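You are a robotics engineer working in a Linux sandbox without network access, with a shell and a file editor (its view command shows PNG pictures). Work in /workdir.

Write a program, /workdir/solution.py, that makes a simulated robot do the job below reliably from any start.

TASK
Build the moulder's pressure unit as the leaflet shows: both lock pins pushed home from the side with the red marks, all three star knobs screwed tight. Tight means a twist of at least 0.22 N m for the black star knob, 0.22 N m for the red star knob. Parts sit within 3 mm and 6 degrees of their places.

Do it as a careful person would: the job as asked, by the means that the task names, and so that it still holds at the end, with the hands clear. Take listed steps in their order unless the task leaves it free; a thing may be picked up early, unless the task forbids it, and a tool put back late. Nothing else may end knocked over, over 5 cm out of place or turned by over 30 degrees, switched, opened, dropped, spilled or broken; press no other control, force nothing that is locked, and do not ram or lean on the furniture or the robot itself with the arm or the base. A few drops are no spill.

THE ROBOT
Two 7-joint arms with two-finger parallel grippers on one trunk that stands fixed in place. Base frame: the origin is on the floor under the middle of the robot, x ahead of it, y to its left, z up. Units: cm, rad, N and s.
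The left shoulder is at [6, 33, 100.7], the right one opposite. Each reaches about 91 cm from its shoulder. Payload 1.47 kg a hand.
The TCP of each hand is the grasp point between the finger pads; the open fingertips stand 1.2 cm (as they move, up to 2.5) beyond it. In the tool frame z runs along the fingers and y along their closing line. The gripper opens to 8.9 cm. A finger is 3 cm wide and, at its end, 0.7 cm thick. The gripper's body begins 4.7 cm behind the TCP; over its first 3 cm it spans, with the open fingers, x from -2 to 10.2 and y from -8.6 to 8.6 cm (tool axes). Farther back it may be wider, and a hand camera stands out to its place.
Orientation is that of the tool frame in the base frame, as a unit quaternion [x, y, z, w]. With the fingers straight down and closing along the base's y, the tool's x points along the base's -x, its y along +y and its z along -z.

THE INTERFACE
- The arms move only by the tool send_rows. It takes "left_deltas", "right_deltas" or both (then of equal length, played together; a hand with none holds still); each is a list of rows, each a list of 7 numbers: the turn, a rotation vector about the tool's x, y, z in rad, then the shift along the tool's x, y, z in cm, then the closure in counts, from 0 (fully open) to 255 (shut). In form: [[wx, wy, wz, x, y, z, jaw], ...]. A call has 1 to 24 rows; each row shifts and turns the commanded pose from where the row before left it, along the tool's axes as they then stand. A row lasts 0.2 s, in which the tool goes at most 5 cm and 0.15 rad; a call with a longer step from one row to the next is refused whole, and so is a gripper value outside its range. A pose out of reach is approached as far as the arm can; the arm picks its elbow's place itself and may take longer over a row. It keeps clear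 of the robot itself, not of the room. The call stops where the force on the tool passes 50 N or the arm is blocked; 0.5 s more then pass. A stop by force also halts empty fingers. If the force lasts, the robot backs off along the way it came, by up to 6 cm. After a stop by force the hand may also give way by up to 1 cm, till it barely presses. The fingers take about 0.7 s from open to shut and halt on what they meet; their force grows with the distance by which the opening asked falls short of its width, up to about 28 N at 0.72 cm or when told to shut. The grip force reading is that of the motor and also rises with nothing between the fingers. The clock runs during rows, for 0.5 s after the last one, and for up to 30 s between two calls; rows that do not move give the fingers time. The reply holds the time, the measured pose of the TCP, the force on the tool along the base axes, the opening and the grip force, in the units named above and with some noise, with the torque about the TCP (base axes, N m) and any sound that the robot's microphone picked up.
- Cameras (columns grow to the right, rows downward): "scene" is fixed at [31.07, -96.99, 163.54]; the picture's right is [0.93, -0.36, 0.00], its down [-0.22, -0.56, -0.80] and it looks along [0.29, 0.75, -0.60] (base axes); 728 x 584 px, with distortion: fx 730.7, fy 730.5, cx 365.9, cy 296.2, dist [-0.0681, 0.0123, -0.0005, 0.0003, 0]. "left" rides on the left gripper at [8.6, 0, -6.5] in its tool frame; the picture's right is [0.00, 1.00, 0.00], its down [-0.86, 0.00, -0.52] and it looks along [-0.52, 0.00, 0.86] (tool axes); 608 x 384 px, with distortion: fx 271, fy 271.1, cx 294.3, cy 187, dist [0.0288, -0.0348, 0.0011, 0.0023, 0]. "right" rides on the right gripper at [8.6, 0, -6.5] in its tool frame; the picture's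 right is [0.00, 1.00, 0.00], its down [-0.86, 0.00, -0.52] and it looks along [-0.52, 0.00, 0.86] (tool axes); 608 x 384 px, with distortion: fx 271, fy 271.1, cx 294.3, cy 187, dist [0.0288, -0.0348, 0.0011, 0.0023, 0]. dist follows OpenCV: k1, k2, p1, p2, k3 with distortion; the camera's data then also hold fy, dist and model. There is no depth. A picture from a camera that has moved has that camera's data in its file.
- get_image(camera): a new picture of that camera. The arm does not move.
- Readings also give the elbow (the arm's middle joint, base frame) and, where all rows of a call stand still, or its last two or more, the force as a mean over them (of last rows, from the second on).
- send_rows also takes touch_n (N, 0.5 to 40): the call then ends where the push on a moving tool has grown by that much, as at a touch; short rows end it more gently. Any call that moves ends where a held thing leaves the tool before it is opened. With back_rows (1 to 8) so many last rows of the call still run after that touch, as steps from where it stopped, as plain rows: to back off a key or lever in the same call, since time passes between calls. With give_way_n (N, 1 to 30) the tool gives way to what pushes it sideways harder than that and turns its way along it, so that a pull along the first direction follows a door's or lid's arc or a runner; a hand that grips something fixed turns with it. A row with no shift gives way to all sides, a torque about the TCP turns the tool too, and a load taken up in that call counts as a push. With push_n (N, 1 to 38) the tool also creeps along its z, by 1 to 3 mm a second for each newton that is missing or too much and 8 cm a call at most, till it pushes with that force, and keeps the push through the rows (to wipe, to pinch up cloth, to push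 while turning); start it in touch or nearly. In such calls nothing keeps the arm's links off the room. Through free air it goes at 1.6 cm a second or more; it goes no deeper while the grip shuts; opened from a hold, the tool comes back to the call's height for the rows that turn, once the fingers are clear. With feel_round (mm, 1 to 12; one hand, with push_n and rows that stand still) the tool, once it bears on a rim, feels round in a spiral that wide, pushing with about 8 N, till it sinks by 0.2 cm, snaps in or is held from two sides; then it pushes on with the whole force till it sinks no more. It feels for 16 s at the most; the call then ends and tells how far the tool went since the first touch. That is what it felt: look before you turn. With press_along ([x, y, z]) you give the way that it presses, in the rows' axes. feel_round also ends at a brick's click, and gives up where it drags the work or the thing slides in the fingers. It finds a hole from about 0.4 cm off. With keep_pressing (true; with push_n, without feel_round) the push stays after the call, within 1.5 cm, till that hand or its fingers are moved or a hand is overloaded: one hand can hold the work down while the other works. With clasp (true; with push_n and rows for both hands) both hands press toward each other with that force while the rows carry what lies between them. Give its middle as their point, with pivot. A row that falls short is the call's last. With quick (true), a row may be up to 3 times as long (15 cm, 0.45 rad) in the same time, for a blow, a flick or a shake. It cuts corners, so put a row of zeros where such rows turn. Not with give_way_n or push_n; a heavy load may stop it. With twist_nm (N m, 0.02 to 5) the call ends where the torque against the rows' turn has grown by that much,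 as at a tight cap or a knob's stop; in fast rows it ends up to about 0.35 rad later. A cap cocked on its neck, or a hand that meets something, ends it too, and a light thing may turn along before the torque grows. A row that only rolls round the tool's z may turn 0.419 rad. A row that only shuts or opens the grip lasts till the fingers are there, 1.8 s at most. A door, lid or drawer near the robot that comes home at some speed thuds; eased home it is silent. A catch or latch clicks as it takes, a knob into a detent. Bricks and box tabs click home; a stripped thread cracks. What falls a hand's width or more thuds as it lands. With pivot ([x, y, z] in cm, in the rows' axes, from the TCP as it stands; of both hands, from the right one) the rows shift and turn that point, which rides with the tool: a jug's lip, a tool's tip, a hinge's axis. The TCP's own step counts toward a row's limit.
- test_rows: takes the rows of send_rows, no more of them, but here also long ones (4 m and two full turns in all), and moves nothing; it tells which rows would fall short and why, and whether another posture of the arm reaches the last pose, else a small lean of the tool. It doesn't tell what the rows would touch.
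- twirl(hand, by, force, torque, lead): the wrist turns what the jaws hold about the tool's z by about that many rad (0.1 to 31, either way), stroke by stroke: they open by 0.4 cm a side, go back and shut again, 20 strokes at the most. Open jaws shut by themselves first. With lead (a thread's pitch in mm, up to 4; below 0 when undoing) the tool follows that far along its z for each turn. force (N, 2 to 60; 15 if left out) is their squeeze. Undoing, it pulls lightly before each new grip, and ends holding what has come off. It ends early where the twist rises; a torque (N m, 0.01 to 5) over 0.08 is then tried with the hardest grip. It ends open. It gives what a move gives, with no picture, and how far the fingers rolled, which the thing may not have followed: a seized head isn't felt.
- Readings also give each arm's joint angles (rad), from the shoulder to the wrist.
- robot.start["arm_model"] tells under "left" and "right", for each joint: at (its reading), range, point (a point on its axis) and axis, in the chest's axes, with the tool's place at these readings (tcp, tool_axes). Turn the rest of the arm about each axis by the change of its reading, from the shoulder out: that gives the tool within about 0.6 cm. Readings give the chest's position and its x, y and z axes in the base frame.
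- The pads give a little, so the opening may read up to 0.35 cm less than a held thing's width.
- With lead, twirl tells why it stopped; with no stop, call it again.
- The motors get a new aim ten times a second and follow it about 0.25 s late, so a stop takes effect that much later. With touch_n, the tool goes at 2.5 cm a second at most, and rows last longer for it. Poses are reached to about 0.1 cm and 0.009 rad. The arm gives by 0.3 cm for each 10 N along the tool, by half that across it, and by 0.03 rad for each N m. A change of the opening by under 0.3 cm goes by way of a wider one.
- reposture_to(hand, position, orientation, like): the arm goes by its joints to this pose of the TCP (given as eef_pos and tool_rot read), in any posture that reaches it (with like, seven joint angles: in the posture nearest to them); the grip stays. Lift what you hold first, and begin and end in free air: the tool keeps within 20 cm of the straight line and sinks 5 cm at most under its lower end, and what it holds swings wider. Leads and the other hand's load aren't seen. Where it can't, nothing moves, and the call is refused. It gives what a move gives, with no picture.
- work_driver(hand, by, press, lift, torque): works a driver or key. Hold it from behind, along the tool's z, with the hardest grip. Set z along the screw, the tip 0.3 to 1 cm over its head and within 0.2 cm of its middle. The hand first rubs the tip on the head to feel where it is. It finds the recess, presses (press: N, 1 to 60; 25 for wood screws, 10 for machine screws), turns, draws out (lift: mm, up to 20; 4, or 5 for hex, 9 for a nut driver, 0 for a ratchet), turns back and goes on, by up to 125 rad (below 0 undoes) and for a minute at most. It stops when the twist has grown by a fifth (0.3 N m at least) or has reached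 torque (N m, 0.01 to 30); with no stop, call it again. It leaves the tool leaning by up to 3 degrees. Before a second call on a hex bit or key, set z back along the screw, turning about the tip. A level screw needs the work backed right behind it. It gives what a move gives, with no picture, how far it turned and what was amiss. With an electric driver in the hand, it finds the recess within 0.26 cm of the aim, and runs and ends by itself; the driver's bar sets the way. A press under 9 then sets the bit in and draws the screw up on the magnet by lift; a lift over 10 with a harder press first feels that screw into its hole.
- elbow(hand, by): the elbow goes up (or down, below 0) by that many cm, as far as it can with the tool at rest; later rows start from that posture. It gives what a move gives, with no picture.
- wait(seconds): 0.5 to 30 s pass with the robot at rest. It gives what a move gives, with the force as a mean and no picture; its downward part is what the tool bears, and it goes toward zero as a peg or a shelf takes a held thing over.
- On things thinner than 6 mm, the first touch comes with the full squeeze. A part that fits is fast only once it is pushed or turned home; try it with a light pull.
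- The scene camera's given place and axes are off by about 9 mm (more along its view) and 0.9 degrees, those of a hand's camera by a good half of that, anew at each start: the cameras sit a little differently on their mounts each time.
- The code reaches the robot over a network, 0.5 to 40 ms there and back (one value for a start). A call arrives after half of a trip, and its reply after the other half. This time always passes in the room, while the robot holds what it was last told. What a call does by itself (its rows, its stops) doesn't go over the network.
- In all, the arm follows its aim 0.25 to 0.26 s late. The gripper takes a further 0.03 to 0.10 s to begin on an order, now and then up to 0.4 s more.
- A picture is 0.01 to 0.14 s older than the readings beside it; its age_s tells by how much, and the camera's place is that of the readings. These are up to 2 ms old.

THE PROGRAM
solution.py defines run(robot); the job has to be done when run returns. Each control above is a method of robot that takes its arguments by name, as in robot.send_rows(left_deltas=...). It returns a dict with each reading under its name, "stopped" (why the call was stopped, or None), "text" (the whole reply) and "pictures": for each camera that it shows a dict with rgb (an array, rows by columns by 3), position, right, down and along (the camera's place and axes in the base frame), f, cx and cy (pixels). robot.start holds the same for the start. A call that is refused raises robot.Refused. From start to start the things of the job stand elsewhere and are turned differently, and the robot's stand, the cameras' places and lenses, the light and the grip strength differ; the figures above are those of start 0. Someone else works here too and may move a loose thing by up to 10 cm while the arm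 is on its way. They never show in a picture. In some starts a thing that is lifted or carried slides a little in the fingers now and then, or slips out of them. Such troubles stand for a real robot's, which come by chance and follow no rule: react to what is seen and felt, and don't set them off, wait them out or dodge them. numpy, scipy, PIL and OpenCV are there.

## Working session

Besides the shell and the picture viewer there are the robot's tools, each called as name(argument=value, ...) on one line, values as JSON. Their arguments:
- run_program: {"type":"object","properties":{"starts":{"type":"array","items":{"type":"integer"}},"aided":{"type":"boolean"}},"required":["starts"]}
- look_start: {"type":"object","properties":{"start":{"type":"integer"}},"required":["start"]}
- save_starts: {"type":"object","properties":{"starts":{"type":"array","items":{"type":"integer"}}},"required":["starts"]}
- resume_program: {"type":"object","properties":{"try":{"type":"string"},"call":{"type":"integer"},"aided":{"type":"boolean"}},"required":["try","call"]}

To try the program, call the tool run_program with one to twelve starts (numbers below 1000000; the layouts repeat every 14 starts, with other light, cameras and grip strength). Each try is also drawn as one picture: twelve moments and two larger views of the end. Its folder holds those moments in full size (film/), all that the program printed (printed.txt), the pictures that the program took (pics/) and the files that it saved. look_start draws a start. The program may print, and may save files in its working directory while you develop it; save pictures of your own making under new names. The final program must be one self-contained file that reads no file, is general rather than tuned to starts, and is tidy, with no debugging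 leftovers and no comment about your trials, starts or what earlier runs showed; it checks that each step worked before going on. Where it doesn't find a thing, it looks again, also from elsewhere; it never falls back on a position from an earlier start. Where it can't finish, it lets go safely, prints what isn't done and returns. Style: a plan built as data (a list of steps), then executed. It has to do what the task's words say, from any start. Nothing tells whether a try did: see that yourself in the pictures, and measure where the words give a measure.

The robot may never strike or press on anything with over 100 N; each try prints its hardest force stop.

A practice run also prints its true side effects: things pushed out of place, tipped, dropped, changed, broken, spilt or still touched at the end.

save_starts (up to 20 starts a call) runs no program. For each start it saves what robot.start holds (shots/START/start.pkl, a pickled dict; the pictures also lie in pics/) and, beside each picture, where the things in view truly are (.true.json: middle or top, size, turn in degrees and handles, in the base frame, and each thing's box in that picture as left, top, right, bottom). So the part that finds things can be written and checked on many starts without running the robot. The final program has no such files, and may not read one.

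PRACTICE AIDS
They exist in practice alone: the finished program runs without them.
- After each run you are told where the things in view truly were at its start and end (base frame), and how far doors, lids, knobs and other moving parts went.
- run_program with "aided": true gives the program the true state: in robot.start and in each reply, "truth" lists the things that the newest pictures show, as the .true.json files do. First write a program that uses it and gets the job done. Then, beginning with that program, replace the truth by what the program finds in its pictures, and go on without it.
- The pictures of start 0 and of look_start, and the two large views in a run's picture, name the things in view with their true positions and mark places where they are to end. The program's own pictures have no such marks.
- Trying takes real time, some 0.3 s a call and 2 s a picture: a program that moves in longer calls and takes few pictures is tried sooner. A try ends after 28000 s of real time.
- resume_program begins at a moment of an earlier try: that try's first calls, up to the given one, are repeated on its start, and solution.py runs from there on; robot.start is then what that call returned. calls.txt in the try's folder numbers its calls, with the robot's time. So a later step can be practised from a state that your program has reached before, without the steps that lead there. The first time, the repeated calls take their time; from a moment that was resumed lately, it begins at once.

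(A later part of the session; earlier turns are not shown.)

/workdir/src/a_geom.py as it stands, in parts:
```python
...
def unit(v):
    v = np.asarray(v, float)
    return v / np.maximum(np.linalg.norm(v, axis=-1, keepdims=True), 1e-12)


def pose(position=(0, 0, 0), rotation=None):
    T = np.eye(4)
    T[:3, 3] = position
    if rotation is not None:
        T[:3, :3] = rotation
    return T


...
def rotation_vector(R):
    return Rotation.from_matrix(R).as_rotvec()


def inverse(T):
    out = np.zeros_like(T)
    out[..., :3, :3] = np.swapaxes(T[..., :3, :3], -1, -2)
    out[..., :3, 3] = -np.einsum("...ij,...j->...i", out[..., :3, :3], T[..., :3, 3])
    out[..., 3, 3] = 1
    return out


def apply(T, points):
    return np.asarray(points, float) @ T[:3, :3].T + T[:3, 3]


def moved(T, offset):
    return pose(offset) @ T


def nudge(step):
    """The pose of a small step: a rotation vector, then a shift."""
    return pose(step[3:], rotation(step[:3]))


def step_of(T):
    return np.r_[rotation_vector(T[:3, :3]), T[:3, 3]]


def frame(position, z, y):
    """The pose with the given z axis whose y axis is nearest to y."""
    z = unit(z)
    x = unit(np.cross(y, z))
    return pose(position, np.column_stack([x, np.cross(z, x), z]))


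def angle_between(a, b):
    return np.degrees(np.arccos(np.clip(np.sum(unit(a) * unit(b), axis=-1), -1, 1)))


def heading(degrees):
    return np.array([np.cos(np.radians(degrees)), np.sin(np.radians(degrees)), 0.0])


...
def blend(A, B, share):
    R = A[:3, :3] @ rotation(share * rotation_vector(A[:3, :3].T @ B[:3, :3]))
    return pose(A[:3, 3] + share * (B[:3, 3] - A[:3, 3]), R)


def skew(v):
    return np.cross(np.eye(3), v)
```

resume_program(try="009_start1", call=249, aided=true)

```text
start 1: the program ran to its end; ended at 580 s after 25 calls; force stops 0; side effects: pu knob1 is still touched; picture: runs/012_start1/film.png
truly, at the start (base frame, cm): moulder bed middle [65.4, 4.5, 77.0], turned -90.0 degrees; side guide middle [76.9, 24.7, 76.1], turned 10.0 degrees; bridge upright middle [59.5, -14.5, 80.2], turned -90.0 degrees; lock pin middle [60.9, -27.0, 76.3], turned -90.0 degrees; nylon washer middle [80.5, -15.5, 75.9], turned -90.0 degrees; side guide middle [63.3, 51.4, 75.1], turned -119.0 degrees; bridge upright middle [59.5, -21.0, 80.2], turned -90.0 degrees; lock pin middle [60.9, -32.0, 76.3], turned -90.0 degrees; nylon washer middle [80.5, -22.0, 75.9], turned -90.0 degrees; pressure plate middle [63.5, 26.0, 79.2], turned -90.0 degrees; gap sleeve middle [83.4, -28.9, 76.1], turned -44.0 degrees; bridge bar middle [81.5, 4.5, 76.5], turned -90.0 degrees; black star knob middle [59.5, -40.3, 75.3], turned 138.0 degrees; black star knob middle [75.1, -28.9, 76.3], turned 120.0 degrees; red star knob middle [74.0, -15.7, 76.3], turned 90.0 degrees; blue parts board middle [69.5, 4.5, 75.2], turned -90.0 degrees
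truly, at the end (base frame, cm): moulder bed middle [65.4, 4.5, 77.0], turned -90.0 degrees; side guide middle [65.6, 10.6, 77.4], turned 90.0 degrees; bridge upright middle [65.7, 14.5, 81.6], turned -90.0 degrees; lock pin middle [65.0, -5.5, 77.6], turned -88.0 degrees; nylon washer middle [65.5, -5.5, 85.0], turned -74.0 degrees; side guide middle [65.5, -1.6, 77.4], turned -90.0 degrees; bridge upright middle [65.5, -5.5, 81.6], turned -92.0 degrees; lock pin middle [65.1, 14.4, 77.7], turned -89.0 degrees; nylon washer middle [65.8, 14.5, 85.1], turned -91.0 degrees; pressure plate middle [65.6, 4.4, 82.1], turned -90.0 degrees; bridge bar middle [65.6, 4.5, 84.4], turned -91.0 degrees; black star knob middle [59.5, -40.3, 75.3], turned 138.0 degrees; black star knob middle [65.5, -5.6, 86.6], turned 92.0 degrees; red star knob middle [74.0, -15.7, 76.3], turned 89.0 degrees; blue parts board middle [69.5, 4.5, 75.2], turned -90.0 degrees; pressure unit leaflet middle [100.8, 5.3, 87.3], turned -91.0 degrees
2 0.1  
[5] t428.0 twirl 69.5s real 125: tip [65.37 -5.78 87.01] F [-0.03, 0.47, 0.06] M [0.02, 0.0, 0.04] open 6.18 0.1  {'fingers rolled': 10.647, 'strokes': 10}
[0.527, 0.552, -0.12, 1.564, 0.077, 0.853, 1.178]
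    twirled [65.6, -5.5, 87.1] 102.0 0
[6] t497.8 twirl 69.8s real 127: tip [65.23 -5.79 87.14] F [0.0, 0.44, 0.14] M [-0.01, 0.0, 0.01] open 6.4 0.0  {'fingers rolled': 12.549, 'strokes': 9}
[0.499, 0.55, -0.082, 1.56, 0.045, 0.864, 1.185]
    twirled [65.6, -5.5, 86.9] 18.0 0
[7] t565.2 twirl 67.4s real 121: tip [65.29 -5.57 87.85] F [0.24, 0.09, 0.11] M [0.01, 0.0, 0.0] open 6.45 0.0 the twist at the wrist rose to the torque asked for {'fingers rolled': 9.617, 'strokes': 10}
[0.4, 0.553, 0.047, 1.529, -0.049, 0.897, 0.565]
    twirled [65.5, -5.5, 86.6] 97.0 0
[8] t566.8 hard dq7 0.00 q7 0.56 real 3.7: tip [65.32 -5.51 87.47] F [0.44, 1.14, 0.0] M [0.0, -0.01, -0.01] open 4.11 21.5  
[8] t567.9 tighten dq7 0.03 q7 0.60 real 3.5: tip [65.34 -5.52 87.48] F [-1.6, 1.4, -0.5] M [0.03, 0.0, 0.39] open 4.19 21.8  
[8] t569.1 tighten dq7 0.04 q7 0.64 real 3.2: tip [65.35 -5.51 87.49] F [-2.0, 1.3, 0.0] M [-0.18, 0.07, 0.4] open 4.19 21.8  
[8] t570.2 tighten dq7 0.04 q7 0.68 real 2.9: tip [65.39 -5.52 87.5 ] F [-1.8, 0.5, 0.2] M [-0.14, 0.03, 0.43] open 4.2 22.3  
[8] t571.3 tighten dq7 0.06 q7 0.74 real 2.7: tip [65.35 -5.51 87.5 ] F [-0.2, 0.9, -0.2] M [0.01, 0.0, 0.41] open 4.2 21.9  
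[8] t572.4 tighten dq7 0.05 q7 0.79 real 3.2: tip [65.35 -5.52 87.5 ] F [0.4, 3.3, -0.1] M [-0.03, -0.05, 0.32] open 4.22 22.0  
[8] t573.6 tighten dq7 0.04 q7 0.83 real 3.2: tip [65.37 -5.5  87.51] F [-0.1, 0.8, -0.2] M [-0.08, 0.0, 0.33] open 4.22 21.4  
[8] t574.7 tighten dq7 0.05 q7 0.88 real 2.6: tip [65.43 -5.51 87.52] F [-0.4, 0.7, -0.7] M [0.01, 0.0, 0.28] open 4.22 22.0  
[8] t575.8 tighten dq7 0.05 q7 0.93 real 3.4: tip [65.42 -5.52 87.54] F [0.6, -0.1, 2.2] M [0.05, -0.02, 0.29] open 4.22 21.3  
[8] t577.0 tighten dq7 0.05 q7 0.98 real 3.7: tip [65.38 -5.49 87.51] F [0.5, 0.5, 2.9] M [-0.12, 0.03, 0.08] open 4.18 22.1  
[8] t578.1 tighten dq7 0.05 q7 1.02 real 5.1: tip [65.4  -5.45 87.48] F [-0.7, -0.2, 3.4] M [-0.11, 0.04, 0.06] open 4.17 22.1  
[8] t579.2 tighten dq7 0.04 q7 1.07 real 3.9: tip [65.39 -5.45 87.48] F [-0.1, 1.6, 1.1] M [-0.06, 0.03, 0.05] open 4.17 22.5  
[8] t580.3 tighten dq7 0.04 q7 1.10 real 2.9: tip [65.38 -5.47 87.5 ] F [-1.0, 2.4, 1.7] M [-0.02, 0.0, 0.43] open 4.17 21.7  
    tight [65.5, -5.6, 86.6] 92.0 0
real 430.36863899230957
```

```bash
cd /workdir; cat runs/012*/printed.txt | cut -c1-280 | head -12
```

```text
    released [65.5, -5.5, 87.4] 121.0 0
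[5] t358.5 tilted: tip [65.61 -5.45 87.23] F [0.0, 0.5, -0.2] M [-0.02, 0.01, 0.01] open 6.22 0.1  
[5] t428.0 twirl 69.5s real 125: tip [65.37 -5.78 87.01] F [-0.03, 0.47, 0.06] M [0.02, 0.0, 0.04] open 6.18 0.1  {'fingers rolled': 10.647, 'strokes': 10}
[0.527, 0.552, -0.12, 1.564, 0.077, 0.853, 1.178]
    twirled [65.6, -5.5, 87.1] 102.0 0
[6] t497.8 twirl 69.8s real 127: tip [65.23 -5.79 87.14] F [0.0, 0.44, 0.14] M [-0.01, 0.0, 0.01] open 6.4 0.0  {'fingers rolled': 12.549, 'strokes': 9}
[0.499, 0.55, -0.082, 1.56, 0.045, 0.864, 1.185]
    twirled [65.6, -5.5, 86.9] 18.0 0
[7] t565.2 twirl 67.4s real 121: tip [65.29 -5.57 87.85] F [0.24, 0.09, 0.11] M [0.01, 0.0, 0.0] open 6.45 0.0 the twist at the wrist rose to the torque asked for {'fingers rolled': 9.617, 'strokes': 10}
[0.4, 0.553, 0.047, 1.529, -0.049, 0.897, 0.565]
    twirled [65.5, -5.5, 86.6] 97.0 0
[8] t566.8 hard dq7 0.00 q7 0.56 real 3.7: tip [65.32 -5.51 87.47] F [0.44, 1.14, 0.0] M [0.0, -0.01, -0.01] open 4.11 21.5  
```

```bash
cd /workdir
cat > src/d_arm.py <<'EOF'
# ---------------------------------------------------------------- arms

FULL_OPENING = 8.9
SHUT = 255


class Trouble(Exception):
    """A step did not go as meant."""


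def tip_reach(opening):
    """How far the fingertips stand beyond the TCP."""
    return np.sqrt(5.5 ** 2 - (np.minimum(opening, FULL_OPENING) / 2 - 0.9) ** 2) - 3.0


def jaw_for(opening):
    return float(np.interp(opening, [0, 0.57, 1.18, 2.61, 4.67, 6.78, FULL_OPENING], [SHUT, 240, 220, 180, 120, 60, 0]))


def leaning(position, towards, tilt):
    """A tool pose with the camera towards a heading and the fingers leaning that way from straight down."""
    a = np.radians(tilt)
    return frame(position, np.sin(a) * heading(towards) - np.cos(a) * Z, heading(towards - 90))


class Link:
    """The robot together with its latest readings."""

    def __init__(self, robot):
        self.robot = robot
        self.readings = dict(robot.start)

    def call(self, control, **arguments):
        try:
            reply = getattr(self.robot, control)(**arguments)
        except self.robot.Refused as refusal:
            raise Trouble(f"{control} was refused: {refusal}") from refusal
        self.readings.update(reply)
        return reply


class Arm:
    def __init__(self, link, side):
        self.link, self.side = link, side
        self.sign = 1 if side == "left" else -1
        model, chest = link.readings["arm_model"][side], np.array(link.readings["chest position"])
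        self.zero = np.array(model["at"])
        self.low, self.high = (np.array(model["range"]) + [0.12, -0.12]).T
        self.low[3] = 0.55
        self.points, self.axes = np.array(model["point"]) + chest, unit(model["axis"])
        self.home = pose(np.array(model["tcp"]) + chest, Rotation.from_matrix(np.array(model["tool_axes"]).T).as_matrix())
        self.shoulder = self.points[0]
        self.aim = self.tool
        self.jaw = jaw_for(self.opening)
        self.mount = np.eye(4)
        self.held, self.hold = None, None

    def reading(self, name):
        return np.array(self.link.readings[f"{self.side}_{name}"], float)

    @property
    def tool(self):
        return pose(self.reading("eef_pos"), Rotation.from_quat(self.reading("tool_rot")).as_matrix())

    @property
    def opening(self):
        return float(self.reading("opening"))

    @property
    def joints(self):
        return self.reading("joint angles")

    def bearing(self, position):
        return np.degrees(np.arctan2(position[1] - self.shoulder[1], position[0] - self.shoulder[0]))

    def forward(self, joints):
        """Tool poses, and the points and axes of the joints, for rows of joint angles."""
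        change = np.atleast_2d(joints) - self.zero
        T = np.tile(np.eye(4), (len(change), 1, 1))
        points, axes = np.empty((2, len(change), 7, 3))
        for j, (point, axis) in enumerate(zip(self.points, self.axes)):
            points[:, j], axes[:, j] = T[:, :3, :3] @ point + T[:, :3, 3], T[:, :3, :3] @ axis
            K, angle = skew(axis), change[:, j, None, None]
            T[:, :3, :3] = T[:, :3, :3] @ (np.eye(3) + np.sin(angle) * K + (1 - np.cos(angle)) * K @ K)
            T[:, :3, 3] = points[:, j] - T[:, :3, :3] @ point
        return T @ self.home, points, axes

    def solve(self, tools):
        """Joint angles, with the elbow up, for tool poses; and whether each pose is reached."""
        tools = np.reshape(tools, (-1, 4, 4))
        wrist = tools[:, :3, 3] - 12 * tools[:, :3, 2] - self.shoulder
        joints = np.tile([0, 0.4, 0, 1.4, 0, 1.3, 0], (len(tools), 1))
        joints[:, 0] = np.arctan2(wrist[:, 1], wrist[:, 0]) * self.axes[0, 2]
        T, _, axes = self.forward(joints)
        swing = unit(np.cross(tools[:, :3, 2], T[:, :3, 2])) * np.radians(angle_between(tools[:, :3, 2], T[:, :3, 2]))[:, None]
        wanted = Rotation.from_rotvec(swing).apply(tools[:, :3, 0])
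        joints[:, 6] = np.arctan2((np.cross(T[:, :3, 0], wanted) * axes[:, 6]).sum(1), (T[:, :3, 0] * wanted).sum(1))
        miss, busy = np.zeros(len(tools)), np.arange(len(tools))
        for _ in range(30):
            joints = np.clip(joints, self.low, self.high)
            T, points, axes = self.forward(joints[busy])
            error = np.hstack([20 * rotation_vector(tools[busy, :3, :3] @ T[:, :3, :3].transpose(0, 2, 1)),
                               tools[busy, :3, 3] - T[:, :3, 3]])
            J = np.concatenate([20 * axes, np.cross(axes, T[:, None, :3, 3] - points)], 2)
            step = (J @ np.linalg.solve(J.transpose(0, 2, 1) @ J + 3 * np.eye(6), error[..., None]))[..., 0]
            joints[busy] += step / np.maximum(1, np.abs(step).max(1, keepdims=True) / 0.4)
            miss[busy] = np.linalg.norm(error, axis=1)
            busy = busy[miss[busy] > 0.02]
            if not len(busy):
                break
        return np.clip(joints, self.low, self.high), miss < 0.05

    def send(self, steps, **options):
        """Play rows made of these steps; returns why the robot stopped early, or None."""
        for first in range(0, len(steps), 24):
            batch = steps[first:first + 24]
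            reply = self.link.call("send_rows", **{f"{self.side}_deltas": [[*map(float, step), self.jaw] for step in batch]}, **options)
            for step in batch:
                self.aim = self.aim @ nudge(step)
            if reply["stopped"] or gap(self.aim, self.tool)[0] > 1.5:
                self.aim = self.tool
                return reply["stopped"] or "the hand fell short"
        return None

    def follow(self, *targets, pace=3.0, **options):
        """Go along straight lines through the targets, by pace cm a row."""
        steps, here = [], self.aim
        for target in targets:
            distance, angle = gap(here, target)
            count = int(max(1, np.ceil(distance / pace), np.ceil(angle / 7.5)))
            way = [blend(here, target, k / count) for k in range(count + 1)]
            steps += [step_of(inverse(a) @ b) for a, b in zip(way, way[1:])]
            here = target
        return self.send(steps, **options)

    def move(self, *targets, **options):
        stopped = self.follow(*targets, **options)
        if stopped:
            raise Trouble(f"the {self.side} hand was stopped: {stopped}")

    def settle(self, target, tries=2):
        """Take out what the joints leave of the way to the target."""
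        for _ in range(tries):
            distance, angle = gap(self.tool, target)
            if distance < 0.05 and angle < 0.25:
                break
            self.move(self.aim @ inverse(self.tool) @ target)

    def swing(self, target, joints):
        """Go by the joints to the target, in the given posture."""
        reply = self.link.call("reposture_to", hand=self.side, position=target[:3, 3].tolist(), like=joints.tolist(),
                               orientation=Rotation.from_matrix(target[:3, :3]).as_quat().tolist())
        self.aim = self.tool if reply["stopped"] else target
        if reply["stopped"] or gap(self.tool, target)[0] > 1.5:
            raise Trouble(f"the {self.side} arm did not get through: {reply['stopped']}")

    def set_opening(self, opening):
        self.jaw = jaw_for(opening)
        self.send([np.zeros(6)])
EOF
cat > solution.py <<'EOF'
import pickle,time
for f in ('a_geom','d_arm'): exec(open(f'/workdir/src/{f}.py').read())
def run(robot):
    t0=time.time(); link=Link(robot); A={s:Arm(link,s) for s in('left','right')}; pics=[]; seen={}
    CAM=pose([8.6,0,-6.5],np.column_stack([Y,unit([-.855,0,-.518]),unit([-.518,0,.855])]))
    def snap(a,tag):
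        link.call('wait',seconds=0.5)
        r=link.call('get_image',camera=a.side); p=dict(r['pictures'][a.side]); p.update(cam=a.side,tag=tag,truth=r.get('truth'),q=a.joints)
        for g in A: p['T'+g]=A[g].tool; p['open'+g]=A[g].opening
        pics.append(p)
        for t in r['truth']: seen[t['name'],tuple(np.round(np.array(t['centre'])/1.0))]=t
    def go(a,T,tag):
        q,ok=a.solve(T)
        if not ok[0]: print('no ik',tag); return False
        try: a.swing(T,q[0])
        except Trouble as e: print(tag,e); return False
        if tag: snap(a,tag)
        return True
    def at(eye,h,t):
        T=leaning([0,0,0],h,t); return moved(T,np.array(eye)-(T@CAM)[:3,3])
    def on(p,h,t,d):
        T=leaning([0,0,0],h,t); C=T@CAM; return moved(T,np.array(p)-d*C[:3,2]-C[:3,3])
    L,R=A['left'],A['right']; park=lambda a:leaning([42,44*a.sign,104],0,10)
    go(R,park(R),'')
    for a in (L,R):
        ys=(42,14) if a is L else (-30,-6)
        for x,y,t in((57,ys[0],35),(57,ys[1],35),(68,ys[1],45),(68,ys[0],45)): go(a,at([x,y,107],0,t),'survey')
        bed=np.array([t for t in seen.values() if 'bed' in t['name']][0]['centre']); bed[2]=76.4
        b=a.bearing(bed)
        for h,t in((-65,35),(0,52),(65,35),(0,12)):
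            for d in (27,29,32):
                if go(a,on(bed,b+h,t,d),'bed'): break
        for t in list(seen.values()):
            c=np.array(t['centre'])
            if any(n in t['name'] for n in('knob','sleeve','guide','plate')) and (c[1]>10)==(a is L):
                r=np.hypot(*(c-a.shoulder)[:2])
                if t['tilt'] or 'sleeve' in t['name'] or r>78:
                    go(a,on(c,a.bearing(c),45 if r>68 else 30,21 if r>68 else 25),'close '+t['name'])
        go(a,park(a),'')
    pickle.dump(pics,open('pics.pkl','wb')); print('real',time.time()-t0,len(pics))
EOF
```

```text
(no output)
```

run_program(starts=[2,3,7,8], aided=true)

```text
start 2: the program ran to its end; ended at 67 s after 60 calls; force stops 0; side effects: none; picture: runs/013_start2/film.png
truly, at the start (base frame, cm): moulder bed middle [65.3, 6.5, 77.0], turned -65.0 degrees; side guide middle [61.3, 31.5, 76.1], turned 72.0 degrees; bridge upright middle [59.5, -14.5, 80.2], turned -90.0 degrees; lock pin middle [60.9, -27.0, 76.3], turned -90.0 degrees; nylon washer middle [80.5, -15.5, 75.9], turned -90.0 degrees; side guide middle [76.8, 35.1, 76.1], turned 171.0 degrees; bridge upright middle [59.5, -21.0, 80.2], turned -90.0 degrees; lock pin middle [60.9, -32.0, 76.3], turned -90.0 degrees; nylon washer middle [80.5, -22.0, 75.9], turned -90.0 degrees; pressure plate middle [59.9, 48.0, 78.9], turned 47.0 degrees; gap sleeve middle [54.0, -37.7, 75.1], turned 175.0 degrees; bridge bar middle [81.5, 4.5, 76.5], turned -90.0 degrees; black star knob middle [71.6, -36.9, 75.7], turned -58.0 degrees; black star knob middle [69.5, -43.6, 75.3], turned -154.0 degrees; red star knob middle [74.2, -27.0, 76.3], turned 149.0 degrees; blue parts board middle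 [69.5, 4.5, 75.2], turned -90.0 degrees
truly, at the end (base frame, cm): moulder bed middle [65.3, 6.5, 77.0], turned -65.0 degrees; side guide middle [61.3, 31.5, 76.1], turned 72.0 degrees; bridge upright middle [59.5, -14.5, 80.2], turned -90.0 degrees; lock pin middle [60.9, -27.0, 76.3], turned -90.0 degrees; nylon washer middle [80.5, -15.5, 75.9], turned -90.0 degrees; side guide middle [76.8, 35.1, 76.1], turned 171.0 degrees; bridge upright middle [59.5, -21.0, 80.2], turned -90.0 degrees; lock pin middle [60.9, -32.0, 76.3], turned -90.0 degrees; nylon washer middle [80.5, -22.0, 75.9], turned -90.0 degrees; pressure plate middle [59.9, 48.0, 78.9], turned 47.0 degrees; gap sleeve middle [54.0, -37.7, 75.1], turned 175.0 degrees; bridge bar middle [81.5, 4.5, 76.5], turned -90.0 degrees; black star knob middle [71.6, -36.9, 75.7], turned -58.0 degrees; black star knob middle [69.5, -43.6, 75.3], turned -154.0 degrees; red star knob middle [74.2, -27.0, 76.3], turned 149.0 degrees
real 78.46733522415161 19

start 3: the program ran to its end; ended at 68 s after 57 calls; force stops 0; side effects: none; picture: runs/013_start3/film.png
truly, at the start (base frame, cm): moulder bed middle [66.5, 7.3, 77.0], turned -180.0 degrees; side guide middle [66.5, 36.5, 76.1], turned -90.0 degrees; bridge upright middle [59.5, -14.5, 80.2], turned -90.0 degrees; lock pin middle [60.9, -27.0, 76.3], turned -90.0 degrees; nylon washer middle [80.5, -15.5, 75.9], turned -90.0 degrees; side guide middle [59.7, 47.5, 75.8], turned -173.0 degrees; bridge upright middle [59.5, -21.0, 80.2], turned -90.0 degrees; lock pin middle [60.9, -32.0, 76.3], turned -90.0 degrees; nylon washer middle [80.5, -22.0, 75.9], turned -90.0 degrees; pressure plate middle [68.2, 26.3,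 79.2], turned 17.0 degrees; gap sleeve middle [50.9, -29.0, 74.9], turned -92.0 degrees; bridge bar middle [81.5, 4.5, 76.5], turned -90.0 degrees; black star knob middle [68.9, -6.9, 76.3], turned 131.0 degrees; black star knob middle [60.1, -6.8, 76.3], turned -4.0 degrees; red star knob middle [72.7, -20.1, 76.3], turned -85.0 degrees; blue parts board middle [69.5, 4.5, 75.2], turned -90.0 degrees
truly, at the end (base frame, cm): moulder bed middle [66.5, 7.3, 77.0], turned -180.0 degrees; side guide middle [66.5, 36.5, 76.1], turned -90.0 degrees; bridge upright middle [59.5, -14.5, 80.2], turned -90.0 degrees; lock pin middle [60.9, -27.0, 76.3], turned -90.0 degrees; side guide middle [59.7, 47.5, 75.8], turned -173.0 degrees; bridge upright middle [59.5, -21.0, 80.2], turned -90.0 degrees; lock pin middle [60.9, -32.0, 76.3], turned -90.0 degrees; pressure plate middle [68.2, 26.3, 79.2], turned 17.0 degrees; gap sleeve middle [50.9, -29.0, 74.9], turned -92.0 degrees; bridge bar middle [81.5, 4.5, 76.5], turned -90.0 degrees; black star knob middle [60.1, -6.8, 76.3], turned -4.0 degrees
real 75.38336777687073 18

start 7: the program ran to its end; ended at 66 s after 57 calls; force stops 0; side effects: none; picture: runs/013_start7/film.png
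truly, at the start (base frame, cm): moulder bed middle [65.1, 3.5, 77.0], turned -90.0 degrees; side guide middle [75.3, 27.9, 76.1], turned -147.0 degrees; bridge upright middle [59.3, -15.6, 80.2], turned -90.0 degrees; lock pin middle [60.8, -28.1, 76.3], turned -90.0 degrees; nylon washer middle [80.3, -16.4, 75.9], turned -90.0 degrees; side guide middle [74.6, 50.6, 75.1], turned 55.0 degrees; bridge upright middle [59.4, -22.1, 80.2], turned -90.0 degrees; lock pin middle [60.9, -33.1, 76.3], turned -90.0 degrees; nylon washer middle [80.4, -22.9, 75.9], turned -90.0 degrees; pressure plate middle [56.7, 26.0, 79.2], turned 83.0 degrees; gap sleeve middle [69.2, -26.6, 76.1], turned 160.0 degrees; bridge bar middle [81.2, 3.6, 76.5], turned -90.0 degrees; black star knob middle [70.3, -15.5, 76.3], turned -90.0 degrees; black star knob middle [91.9, -18.5, 75.3], turned -146.0 degrees; red star knob middle [76.7, -32.9, 76.3], turned -129.0 degrees; blue parts board middle [69.2, 3.5, 75.2], turned -90.0 degrees
truly, at the end (base frame, cm): moulder bed middle [65.1, 3.5, 77.0], turned -90.0 degrees; side guide middle [75.3, 27.9, 76.1], turned -147.0 degrees; bridge upright middle [59.3, -15.6, 80.2], turned -90.0 degrees; lock pin middle [60.8, -28.1, 76.3], turned -90.0 degrees; nylon washer middle [80.3, -16.4, 75.9], turned -90.0 degrees; side guide middle [74.6, 50.6, 75.1], turned 55.0 degrees; bridge upright middle [59.4, -22.1, 80.2], turned -90.0 degrees; lock pin middle [60.9, -33.1, 76.3], turned -90.0 degrees; nylon washer middle [80.4, -22.9, 75.9], turned -90.0 degrees; pressure plate middle [56.7, 26.0, 79.2], turned 83.0 degrees; gap sleeve middle [69.2, -26.6, 76.1], turned 160.0 degrees; bridge bar middle [81.2, 3.6, 76.5], turned -90.0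 degrees; black star knob middle [70.3, -15.5, 76.3], turned -90.0 degrees; black star knob middle [91.9, -18.5, 75.3], turned -146.0 degrees; red star knob middle [76.7, -32.9, 76.3], turned -129.0 degrees
real 76.76645708084106 18

start 8: the program ran to its end; ended at 70 s after 60 calls; force stops 0; side effects: none; picture: runs/013_start8/film.png
truly, at the start (base frame, cm): moulder bed middle [65.1, 8.9, 77.0], turned -90.0 degrees; side guide middle [73.5, 46.6, 76.1], turned 153.0 degrees; bridge upright middle [59.1, -10.1, 80.2], turned -90.0 degrees; lock pin middle [60.4, -22.6, 76.3], turned -90.0 degrees; nylon washer middle [80.1, -11.2, 75.9], turned -90.0 degrees; side guide middle [60.6, 51.9, 75.8], turned 149.0 degrees; bridge upright middle [59.0, -16.6, 80.2], turned -90.0 degrees; lock pin middle [60.4, -27.6, 76.3], turned -90.0 degrees; nylon washer middle [80.0, -17.7, 75.9], turned -90.0 degrees; pressure plate middle [74.8, 30.7, 79.2], turned -104.0 degrees; gap sleeve middle [66.3, -22.6, 76.1], turned -159.0 degrees; bridge bar middle [81.2, 8.8, 76.5], turned -90.0 degrees; black star knob middle [71.9, -20.8, 76.3], turned 122.0 degrees; black star knob middle [67.3, -28.6, 76.3], turned 143.0 degrees; red star knob middle [81.1, -36.3, 75.3], turned -99.0 degrees; blue parts board middle [69.2, 8.8, 75.2], turned -90.0 degrees
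truly, at the end (base frame, cm): moulder bed middle [65.1, 8.9, 77.0], turned -90.0 degrees; side guide middle [73.5, 46.6, 76.1], turned 153.0 degrees; bridge upright middle [59.1, -10.1, 80.2], turned -90.0 degrees; lock pin middle [60.4, -22.6, 76.3], turned -90.0 degrees; nylon washer middle [80.1, -11.2, 75.9], turned -90.0 degrees; side guide middle [60.6, 51.9, 75.8], turned 149.0 degrees; bridge upright middle [59.0, -16.6, 80.2], turned -90.0 degrees; lock pin middle [60.4, -27.6, 76.3], turned -90.0 degrees; nylon washer middle [80.0, -17.7, 75.9], turned -90.0 degrees; pressure plate middle [74.8, 30.7, 79.2], turned -104.0 degrees; gap sleeve middle [66.3, -22.6, 76.1], turned -159.0 degrees; bridge bar middle [81.2, 8.8, 76.5], turned -90.0 degrees; black star knob middle [71.9, -20.8, 76.3], turned 122.0 degrees; black star knob middle [67.3, -28.6, 76.3], turned 143.0 degrees; red star knob middle [81.1, -36.3, 75.3], turned -99.0 degrees
real 81.62594032287598 19
```

```bash
cd /workdir; ls runs; tail runs/01[3-6]*/printed.txt | cut -c1-250
```

```text
002_start0
003_start1
004_start1
005_start1
006_start1
007_start1
008_start1
009_start1
010_start1
011_start1
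012_start1
013_start2
013_start3
013_start7
013_start8
==> runs/013_start2/printed.txt <==
real 78.46733522415161 19

==> runs/013_start3/printed.txt <==
real 75.38336777687073 18

==> runs/013_start7/printed.txt <==
real 76.76645708084106 18

==> runs/013_start8/printed.txt <==
real 81.62594032287598 19
```

run_program(starts=[14,15,18,19,20,23,24,25,26,27], aided=true)

```text
start 14: the program ran to its end; ended at 66 s after 57 calls; force stops 0; side effects: none; picture: runs/014_start14/film.png
truly, at the start (base frame, cm): moulder bed middle [66.0, 7.4, 77.0], turned 83.0 degrees; side guide middle [76.3, 39.7, 76.1], turned -119.0 degrees; bridge upright middle [59.5, -9.5, 80.2], turned -90.0 degrees; lock pin middle [60.9, -22.0, 76.3], turned -90.0 degrees; nylon washer middle [80.5, -10.5, 75.9], turned -90.0 degrees; side guide middle [62.2, 49.3, 76.1], turned 162.0 degrees; bridge upright middle [59.5, -16.0, 80.2], turned -90.0 degrees; lock pin middle [60.9, -27.0, 76.3], turned -90.0 degrees; nylon washer middle [80.5, -17.0, 75.9], turned -90.0 degrees; pressure plate middle [60.8, 29.7, 79.2], turned 174.0 degrees; gap sleeve middle [54.9, -19.1, 76.1], turned -53.0 degrees; bridge bar middle [81.5, 9.5, 76.5], turned -90.0 degrees; black star knob middle [74.7, -14.8, 76.3], turned 132.0 degrees; black star knob middle [75.1, -36.8, 75.3], turned -119.0 degrees; red star knob middle [91.2, -28.1, 75.3], turned -123.0 degrees; blue parts board middle [69.5, 9.5, 75.2], turned -90.0 degrees
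truly, at the end (base frame, cm): moulder bed middle [66.0, 7.4, 77.0], turned 83.0 degrees; side guide middle [76.3, 39.7, 76.1], turned -119.0 degrees; bridge upright middle [59.5, -9.5, 80.2], turned -90.0 degrees; lock pin middle [60.9, -22.0, 76.3], turned -90.0 degrees; nylon washer middle [80.5, -10.5, 75.9], turned -90.0 degrees; side guide middle [62.2, 49.3, 76.1], turned 162.0 degrees; bridge upright middle [59.5, -16.0, 80.2], turned -90.0 degrees; lock pin middle [60.9, -27.0, 76.3], turned -90.0 degrees; nylon washer middle [80.5, -17.0, 75.9], turned -90.0 degrees; pressure plate middle [60.8, 29.7, 79.2], turned 174.0 degrees; gap sleeve middle [54.9, -19.1, 76.1], turned -53.0 degrees; bridge bar middle [81.5, 9.5, 76.5], turned -90.0 degrees; black star knob middle [74.7, -14.8, 76.3], turned 132.0 degrees; black star knob middle [75.1, -36.8, 75.3], turned -119.0 degrees; red star knob middle [91.2, -28.1, 75.3], turned -123.0 degrees
real 81.48921227455139 18

start 15: the program ran to its end; ended at 62 s after 54 calls; force stops 0; side effects: none; picture: runs/014_start15/film.png
truly, at the start (base frame, cm): moulder bed middle [65.4, 4.5, 77.0], turned -90.0 degrees; side guide middle [76.9, 24.7, 76.1], turned 10.0 degrees; bridge upright middle [59.5, -14.5, 80.2], turned -90.0 degrees; lock pin middle [60.9, -27.0, 76.3], turned -90.0 degrees; nylon washer middle [80.5, -15.5, 75.9], turned -90.0 degrees; side guide middle [63.3, 51.4, 75.1], turned -119.0 degrees; bridge upright middle [59.5, -21.0, 80.2], turned -90.0 degrees; lock pin middle [60.9, -32.0, 76.3], turned -90.0 degrees; nylon washer middle [80.5, -22.0, 75.9], turned -90.0 degrees; pressure plate middle [63.5, 26.0, 79.2], turned -90.0 degrees; gap sleeve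 middle [83.4, -28.9, 76.1], turned -44.0 degrees; bridge bar middle [81.5, 4.5, 76.5], turned -90.0 degrees; black star knob middle [59.5, -40.3, 75.3], turned 138.0 degrees; black star knob middle [75.1, -28.9, 76.3], turned 120.0 degrees; red star knob middle [74.0, -15.7, 76.3], turned 90.0 degrees
truly, at the end (base frame, cm): moulder bed middle [65.4, 4.5, 77.0], turned -90.0 degrees; side guide middle [76.9, 24.7, 76.1], turned 10.0 degrees; bridge upright middle [59.5, -14.5, 80.2], turned -90.0 degrees; lock pin middle [60.9, -27.0, 76.3], turned -90.0 degrees; nylon washer middle [80.5, -15.5, 75.9], turned -90.0 degrees; side guide middle [63.3, 51.4, 75.1], turned -119.0 degrees; bridge upright middle [59.5, -21.0, 80.2], turned -90.0 degrees; lock pin middle [60.9, -32.0, 76.3], turned -90.0 degrees; nylon washer middle [80.5, -22.0, 75.9], turned -90.0 degrees; pressure plate middle [63.5, 26.0, 79.2], turned -90.0 degrees; gap sleeve middle [83.4, -28.9, 76.1], turned -44.0 degrees; bridge bar middle [81.5, 4.5, 76.5], turned -90.0 degrees; black star knob middle [59.5, -40.3, 75.3], turned 138.0 degrees; black star knob middle [75.1, -28.9, 76.3], turned 120.0 degrees; red star knob middle [74.0, -15.7, 76.3], turned 90.0 degrees
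real 78.30891060829163 17

start 18: the program ran to its end; ended at 64 s after 54 calls; force stops 0; side effects: none; picture: runs/014_start18/film.png
truly, at the start (base frame, cm): moulder bed middle [58.2, 5.3, 77.0], turned -90.0 degrees; side guide middle [79.4, 30.4, 76.1], turned -95.0 degrees; bridge upright middle [59.5, -9.5, 80.2], turned -90.0 degrees; lock pin middle [60.9, -22.0, 76.3], turned -90.0 degrees; nylon washer middle [80.5, -10.5, 75.9], turned -90.0 degrees; side guide middle [61.9, 47.4, 76.1], turned -70.0 degrees; bridge upright middle [59.5, -16.0, 80.2], turned -90.0 degrees; lock pin middle [60.9, -27.0, 76.3], turned -90.0 degrees; nylon washer middle [80.5, -17.0, 75.9], turned -90.0 degrees; pressure plate middle [61.6, 31.3, 79.2], turned -102.0 degrees; gap sleeve middle [53.7, -24.8, 76.1], turned -99.0 degrees; bridge bar middle [81.5, 9.5, 76.5], turned -90.0 degrees; black star knob middle [69.4, -15.4, 76.3], turned -88.0 degrees; black star knob middle [74.2, -21.7, 76.3], turned -29.0 degrees; red star knob middle [70.5, -36.6, 75.3], turned 67.0 degrees; blue parts board middle [69.5, 9.5, 75.2], turned -90.0 degrees
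truly, at the end (base frame, cm): moulder bed middle [58.2, 5.3, 77.0], turned -90.0 degrees; side guide middle [79.4, 30.4, 76.1], turned -95.0 degrees; bridge upright middle [59.5, -9.5, 80.2], turned -90.0 degrees; lock pin middle [60.9, -22.0, 76.3], turned -90.0 degrees; nylon washer middle [80.5, -10.5, 75.9], turned -90.0 degrees; side guide middle [61.9, 47.4, 76.1], turned -70.0 degrees; bridge upright middle [59.5, -16.0, 80.2], turned -90.0 degrees; lock pin middle [60.9, -27.0, 76.3], turned -90.0 degrees; nylon washer middle [80.5, -17.0, 75.9], turned -90.0 degrees; pressure plate middle [61.6, 31.3, 79.2], turned -102.0 degrees; gap sleeve middle [53.7, -24.8, 76.1], turned -99.0 degrees; bridge bar middle [81.5, 9.5, 76.5], turned -90.0 degrees; black star knob middle [69.4, -15.4, 76.3], turned -88.0 degrees; black star knob middle [74.2, -21.7, 76.3], turned -29.0 degrees; red star knob middle [70.5, -36.6, 75.3], turned 67.0 degrees
real 77.03013968467712 17

start 19: the program ran to its end; ended at 60 s after 51 calls; force stops 0; side effects: none; picture: runs/014_start19/film.png
truly, at the start (base frame, cm): moulder bed middle [65.5, 13.7, 77.0], turned 7.0 degrees; side guide middle [63.5, 59.4, 75.1], turned -47.0 degrees; bridge upright middle [59.5, -9.5, 80.2], turned -90.0 degrees; lock pin middle [60.9, -22.0, 76.3], turned -90.0 degrees; nylon washer middle [80.5, -10.5, 75.9], turned -90.0 degrees; side guide middle [78.2, 35.7, 76.1], turned 166.0 degrees; bridge upright middle [59.5, -16.0, 80.2], turned -90.0 degrees; lock pin middle [60.9, -27.0, 76.3], turned -90.0 degrees; nylon washer middle [80.5, -17.0, 75.9], turned -90.0 degrees; pressure plate middle [60.4, 36.8, 79.2], turned -175.0 degrees; gap sleeve middle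 [75.8, -14.9, 76.1], turned 38.0 degrees; bridge bar middle [81.5, 9.5, 76.5], turned -90.0 degrees; black star knob middle [73.6, -24.0, 76.3], turned -81.0 degrees; black star knob middle [57.2, -34.4, 75.3], turned -8.0 degrees; red star knob middle [64.0, -34.9, 75.3], turned -82.0 degrees
truly, at the end (base frame, cm): moulder bed middle [65.5, 13.7, 77.0], turned 7.0 degrees; side guide middle [63.5, 59.4, 75.1], turned -47.0 degrees; bridge upright middle [59.5, -9.5, 80.2], turned -90.0 degrees; lock pin middle [60.9, -22.0, 76.3], turned -90.0 degrees; nylon washer middle [80.5, -10.5, 75.9], turned -90.0 degrees; side guide middle [78.2, 35.7, 76.1], turned 166.0 degrees; bridge upright middle [59.5, -16.0, 80.2], turned -90.0 degrees; lock pin middle [60.9, -27.0, 76.3], turned -90.0 degrees; nylon washer middle [80.5, -17.0, 75.9], turned -90.0 degrees; pressure plate middle [60.4, 36.8, 79.2], turned -175.0 degrees; gap sleeve middle [75.8, -14.9, 76.1], turned 38.0 degrees; bridge bar middle [81.5, 9.5, 76.5], turned -90.0 degrees; black star knob middle [73.6, -24.0, 76.3], turned -81.0 degrees; black star knob middle [57.2, -34.4, 75.3], turned -8.0 degrees; red star knob middle [64.0, -34.9, 75.3], turned -82.0 degrees
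no ik bed
no ik bed
no ik bed
real 75.21798992156982 16

start 20: the program ran to its end; ended at 55 s after 48 calls; force stops 0; side effects: none; picture: runs/014_start20/film.png
truly, at the start (base frame, cm): moulder bed middle [65.8, 18.1, 77.0], turned -96.0 degrees; side guide middle [53.5, 25.8, 76.1], turned -2.0 degrees; bridge upright middle [59.5, -4.5, 80.2], turned -90.0 degrees; lock pin middle [60.9, -17.0, 76.3], turned -90.0 degrees; nylon washer middle [80.5, -5.5, 75.9], turned -90.0 degrees; side guide middle [58.3, 47.4, 76.1], turned -80.0 degrees; bridge upright middle [59.5, -11.0, 80.2], turned -90.0 degrees; lock pin middle [60.9, -22.0, 76.3], turned -90.0 degrees; nylon washer middle [80.5, -12.0, 75.9], turned -90.0 degrees; pressure plate middle [71.7, 40.6, 79.2], turned 90.0 degrees; gap sleeve middle [85.1, -27.3, 75.1], turned 104.0 degrees; bridge bar middle [81.5, 14.5, 76.5], turned -90.0 degrees; black star knob middle [54.2, -9.5, 76.3], turned -172.0 degrees; black star knob middle [51.8, -1.0, 75.7], turned 160.0 degrees; red star knob middle [73.7, -31.3, 75.3], turned 114.0 degrees; blue parts board middle [69.5, 14.5, 75.2], turned -90.0 degrees
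truly, at the end (base frame, cm): moulder bed middle [65.8, 18.1, 77.0], turned -96.0 degrees; side guide middle [53.5, 25.8, 76.1], turned -2.0 degrees; bridge upright middle [59.5, -4.5, 80.2], turned -90.0 degrees; lock pin middle [60.9, -17.0, 76.3], turned -90.0 degrees; nylon washer middle [80.5, -5.5, 75.9], turned -90.0 degrees; side guide middle [58.3, 47.4, 76.1], turned -80.0 degrees; bridge upright middle [59.5, -11.0, 80.2], turned -90.0 degrees; lock pin middle [60.9, -22.0, 76.3], turned -90.0 degrees; nylon washer middle [80.5, -12.0, 75.9], turned -90.0 degrees; pressure plate middle [71.7, 40.6, 79.2], turned 90.0 degrees; gap sleeve middle [85.1, -27.3, 75.1], turned 104.0 degrees; bridge bar middle [81.5, 14.5, 76.5], turned -90.0 degrees; black star knob middle [54.2, -9.5, 76.3], turned -172.0 degrees; black star knob middle [51.8, -1.0, 75.7], turned 160.0 degrees; red star knob middle [73.7, -31.3, 75.3], turned 114.0 degrees
no ik bed
no ik bed
no ik bed
no ik bed
no ik bed
no ik bed
no ik bed
no ik bed
no ik bed
real 68.74674153327942 15

start 23: the program ran to its end; ended at 69 s after 57 calls; force stops 0; side effects: none; picture: runs/014_start23/film.png
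truly, at the start (base frame, cm): moulder bed middle [65.4, 9.5, 77.0], turned -90.0 degrees; side guide middle [67.3, 54.6, 75.1], turned 62.0 degrees; bridge upright middle [59.5, -9.5, 80.2], turned -90.0 degrees; lock pin middle [60.9, -22.0, 76.3], turned -90.0 degrees; nylon washer middle [80.5, -10.5, 75.9], turned -90.0 degrees; side guide middle [54.1, 32.2, 76.1], turned -175.0 degrees; bridge upright middle [59.5, -16.0, 80.2], turned -90.0 degrees; lock pin middle [60.9, -27.0, 76.3], turned -90.0 degrees; nylon washer middle [80.5, -17.0, 75.9], turned -90.0 degrees; pressure plate middle [63.5, 31.0, 79.2], turned -90.0 degrees; gap sleeve middle [75.7, -17.2, 76.1], turned 129.0 degrees; bridge bar middle [81.5, 9.5, 76.5], turned -90.0 degrees; black star knob middle [66.0, -14.9, 76.3], turned -153.0 degrees; black star knob middle [90.3, -29.2, 75.3], turned -163.0 degrees; red star knob middle [68.4, -7.7, 76.3], turned -59.0 degrees
truly, at the end (base frame, cm): moulder bed middle [65.4, 9.5, 77.0], turned -90.0 degrees; side guide middle [67.3, 54.6, 75.1], turned 62.0 degrees; bridge upright middle [59.5, -9.5, 80.2], turned -90.0 degrees; lock pin middle [60.9, -22.0, 76.3], turned -90.0 degrees; nylon washer middle [80.5, -10.5, 75.9], turned -90.0 degrees; side guide middle [54.1, 32.2, 76.1], turned -175.0 degrees; bridge upright middle [59.5, -16.0, 80.2], turned -90.0 degrees; lock pin middle [60.9, -27.0, 76.3], turned -90.0 degrees; nylon washer middle [80.5, -17.0, 75.9], turned -90.0 degrees; pressure plate middle [63.5, 31.0, 79.2], turned -90.0 degrees; gap sleeve middle [75.7, -17.2, 76.1], turned 129.0 degrees; bridge bar middle [81.5, 9.5, 76.5], turned -90.0 degrees; black star knob middle [66.0, -14.9, 76.3], turned -153.0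 degrees; black star knob middle [90.3, -29.2, 75.3], turned -163.0 degrees; red star knob middle [68.4, -7.7, 76.3], turned -59.0 degrees
real 84.08070635795593 18

start 24: the program ran to its end; ended at 57 s after 51 calls; force stops 0; side effects: none; picture: runs/014_start24/film.png
truly, at the start (base frame, cm): moulder bed middle [70.4, 10.9, 77.0], turned -91.0 degrees; side guide middle [54.5, 35.6, 76.1], turned 171.0 degrees; bridge upright middle [59.5, -4.5, 80.2], turned -90.0 degrees; lock pin middle [60.9, -17.0, 76.3], turned -90.0 degrees; nylon washer middle [80.5, -5.5, 75.9], turned -90.0 degrees; side guide middle [59.2, 54.7, 76.1], turned 30.0 degrees; bridge upright middle [59.5, -11.0, 80.2], turned -90.0 degrees; lock pin middle [60.9, -22.0, 76.3], turned -90.0 degrees; nylon washer middle [80.5, -12.0, 75.9], turned -90.0 degrees; pressure plate middle [68.7, 32.5, 79.2], turned 103.0 degrees; gap sleeve middle [84.7, -0.2, 76.1], turned 106.0 degrees; bridge bar middle [81.5, 14.5, 76.5], turned -90.0 degrees; black star knob middle [53.1, -24.8, 76.3], turned 114.0 degrees; black star knob middle [56.5, 7.1, 76.3], turned -44.0 degrees; red star knob middle [72.5, -26.7, 75.7], turned 70.0 degrees; blue parts board middle [69.5, 14.5, 75.2], turned -90.0 degrees
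truly, at the end (base frame, cm): moulder bed middle [70.4, 10.9, 77.0], turned -91.0 degrees; side guide middle [54.5, 35.6, 76.1], turned 171.0 degrees; bridge upright middle [59.5, -4.5, 80.2], turned -90.0 degrees; lock pin middle [60.9, -17.0, 76.3], turned -90.0 degrees; nylon washer middle [80.5, -5.5, 75.9], turned -90.0 degrees; side guide middle [59.2, 54.7, 76.1], turned 30.0 degrees; bridge upright middle [59.5, -11.0, 80.2], turned -90.0 degrees; lock pin middle [60.9, -22.0, 76.3], turned -90.0 degrees; nylon washer middle [80.5, -12.0, 75.9], turned -90.0 degrees; pressure plate middle [68.7, 32.5, 79.2], turned 103.0 degrees; gap sleeve middle [84.7, -0.2, 76.1], turned 106.0 degrees; bridge bar middle [81.5, 14.5, 76.5], turned -90.0 degrees; black star knob middle [53.1, -24.8, 76.3], turned 114.0 degrees; black star knob middle [56.5, 7.1, 76.3], turned -44.0 degrees; red star knob middle [72.5, -26.7, 75.7], turned 70.0 degrees
no ik bed
no ik bed
no ik bed
no ik bed
no ik bed
no ik bed
no ik bed
no ik bed
no ik bed
real 71.66918730735779 16

start 25: the program ran to its end; ended at 68 s after 57 calls; force stops 0; side effects: none; picture: runs/014_start25/film.png
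truly, at the start (base frame, cm): moulder bed middle [64.6, 8.6, 77.0], turned -179.0 degrees; side guide middle [64.1, 50.3, 76.0], turned 12.0 degrees; bridge upright middle [59.5, -9.5, 80.2], turned -90.0 degrees; lock pin middle [60.9, -22.0, 76.3], turned -90.0 degrees; nylon washer middle [80.5, -10.5, 75.9], turned -90.0 degrees; side guide middle [79.9, 32.9, 76.1], turned -180.0 degrees; bridge upright middle [59.5, -16.0, 80.2], turned -90.0 degrees; lock pin middle [60.9, -27.0, 76.3], turned -90.0 degrees; nylon washer middle [80.5, -17.0, 75.9], turned -90.0 degrees; pressure plate middle [60.1, 31.1, 79.2], turned 75.0 degrees; gap sleeve middle [54.5, -9.9, 76.1], turned 10.0 degrees; bridge bar middle [81.5, 9.5, 76.5], turned -90.0 degrees; black star knob middle [70.5, -9.5, 76.3], turned -90.0 degrees; black star knob middle [73.3, -20.3, 76.3], turned 171.0 degrees; red star knob middle [59.6, -36.1, 75.3], turned 102.0 degrees
truly, at the end (base frame, cm): moulder bed middle [64.6, 8.6, 77.0], turned -179.0 degrees; side guide middle [64.1, 50.3, 76.0], turned 12.0 degrees; bridge upright middle [59.5, -9.5, 80.2], turned -90.0 degrees; lock pin middle [60.9, -22.0, 76.3], turned -90.0 degrees; nylon washer middle [80.5, -10.5, 75.9], turned -90.0 degrees; side guide middle [79.9, 32.9, 76.1], turned -180.0 degrees; bridge upright middle [59.5, -16.0, 80.2], turned -90.0 degrees; lock pin middle [60.9, -27.0, 76.3], turned -90.0 degrees; nylon washer middle [80.5, -17.0, 75.9], turned -90.0 degrees; pressure plate middle [60.1, 31.1, 79.2], turned 75.0 degrees; gap sleeve middle [54.5, -9.9, 76.1], turned 10.0 degrees; bridge bar middle [81.5, 9.5, 76.5], turned -90.0 degrees; black star knob middle [70.5, -9.5, 76.3], turned -90.0 degrees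; black star knob middle [73.3, -20.3, 76.3], turned 171.0 degrees; red star knob middle [59.6, -36.1, 75.3], turned 102.0 degrees
real 83.48517179489136 18

start 26: the program ran to its end; ended at 65 s after 54 calls; force stops 0; side effects: none; picture: runs/014_start26/film.png
truly, at the start (base frame, cm): moulder bed middle [69.7, 9.8, 77.0], turned -91.0 degrees; side guide middle [73.5, 31.2, 76.1], turned 179.0 degrees; bridge upright middle [59.5, -9.5, 80.2], turned -90.0 degrees; lock pin middle [60.9, -22.0, 76.3], turned -90.0 degrees; nylon washer middle [80.5, -10.5, 75.9], turned -90.0 degrees; side guide middle [60.6, 57.2, 75.1], turned 163.0 degrees; bridge upright middle [59.5, -16.0, 80.2], turned -90.0 degrees; lock pin middle [60.9, -27.0, 76.3], turned -90.0 degrees; nylon washer middle [80.5, -17.0, 75.9], turned -90.0 degrees; pressure plate middle [62.7, 34.8, 79.2], turned 6.0 degrees; gap sleeve middle [57.4, -33.4, 75.1], turned 49.0 degrees; bridge bar middle [81.5, 9.5, 76.5], turned -90.0 degrees; black star knob middle [77.1, -36.7, 75.3], turned -19.0 degrees; black star knob middle [75.5, -17.0, 76.3], turned -176.0 degrees; red star knob middle [91.2, -28.4, 75.3], turned -71.0 degrees; blue parts board middle [69.5, 9.5, 75.2], turned -90.0 degrees
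truly, at the end (base frame, cm): moulder bed middle [69.7, 9.8, 77.0], turned -91.0 degrees; side guide middle [73.5, 31.2, 76.1], turned 179.0 degrees; bridge upright middle [59.5, -9.5, 80.2], turned -90.0 degrees; lock pin middle [60.9, -22.0, 76.3], turned -90.0 degrees; nylon washer middle [80.5, -10.5, 75.9], turned -90.0 degrees; side guide middle [60.6, 57.2, 75.1], turned 163.0 degrees; bridge upright middle [59.5, -16.0, 80.2], turned -90.0 degrees; lock pin middle [60.9, -27.0, 76.3], turned -90.0 degrees; nylon washer middle [80.5, -17.0, 75.9], turned -90.0 degrees; pressure plate middle [62.7, 34.8, 79.2], turned 6.0 degrees; gap sleeve middle [57.4, -33.4, 75.1], turned 49.0 degrees; bridge bar middle [81.5, 9.5, 76.5], turned -90.0 degrees; black star knob middle [77.1, -36.7, 75.3], turned -19.0 degrees; black star knob middle [75.5, -17.0, 76.3], turned -176.0 degrees; red star knob middle [91.2, -28.4, 75.3], turned -71.0 degrees
no ik bed
no ik bed
no ik bed
real 80.40877199172974 17

start 27: the program ran to its end; ended at 68 s after 57 calls; force stops 0; side effects: none; picture: runs/014_start27/film.png
truly, at the start (base frame, cm): moulder bed middle [65.4, 4.5, 77.0], turned -90.0 degrees; side guide middle [66.5, 36.5, 76.1], turned -90.0 degrees; bridge upright middle [59.5, -14.5, 80.2], turned -90.0 degrees; lock pin middle [60.9, -27.0, 76.3], turned -90.0 degrees; nylon washer middle [80.5, -15.5, 75.9], turned -90.0 degrees; side guide middle [67.9, 45.7, 75.9], turned -57.0 degrees; bridge upright middle [59.5, -21.0, 80.2], turned -90.0 degrees; lock pin middle [60.9, -32.0, 76.3], turned -90.0 degrees; nylon washer middle [80.5, -22.0, 75.9], turned -90.0 degrees; pressure plate middle [60.3, 28.2, 79.2], turned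 -179.0 degrees; gap sleeve middle [87.8, -33.5, 75.1], turned 94.0 degrees; bridge bar middle [81.5, 4.5, 76.5], turned -90.0 degrees; black star knob middle [54.0, 13.7, 76.3], turned 163.0 degrees; black star knob middle [65.9, -41.3, 75.3], turned -120.0 degrees; red star knob middle [73.8, -27.2, 76.3], turned 75.0 degrees; blue parts board middle [69.5, 4.5, 75.2], turned -90.0 degrees
truly, at the end (base frame, cm): moulder bed middle [65.4, 4.5, 77.0], turned -90.0 degrees; side guide middle [66.5, 36.5, 76.1], turned -90.0 degrees; bridge upright middle [59.5, -14.5, 80.2], turned -90.0 degrees; lock pin middle [60.9, -27.0, 76.3], turned -90.0 degrees; nylon washer middle [80.5, -15.5, 75.9], turned -90.0 degrees; side guide middle [67.9, 45.7, 75.9], turned -57.0 degrees; bridge upright middle [59.5, -21.0, 80.2], turned -90.0 degrees; lock pin middle [60.9, -32.0, 76.3], turned -90.0 degrees; nylon washer middle [80.5, -22.0, 75.9], turned -90.0 degrees; pressure plate middle [60.3, 28.2, 79.2], turned -179.0 degrees; gap sleeve middle [87.8, -33.5, 75.1], turned 94.0 degrees; bridge bar middle [81.5, 4.5, 76.5], turned -90.0 degrees; black star knob middle [54.0, 13.7, 76.3], turned 163.0 degrees; black star knob middle [65.9, -41.3, 75.3], turned -120.0 degrees; red star knob middle [73.8, -27.2, 76.3], turned 75.0 degrees
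real 85.04365038871765 18
```

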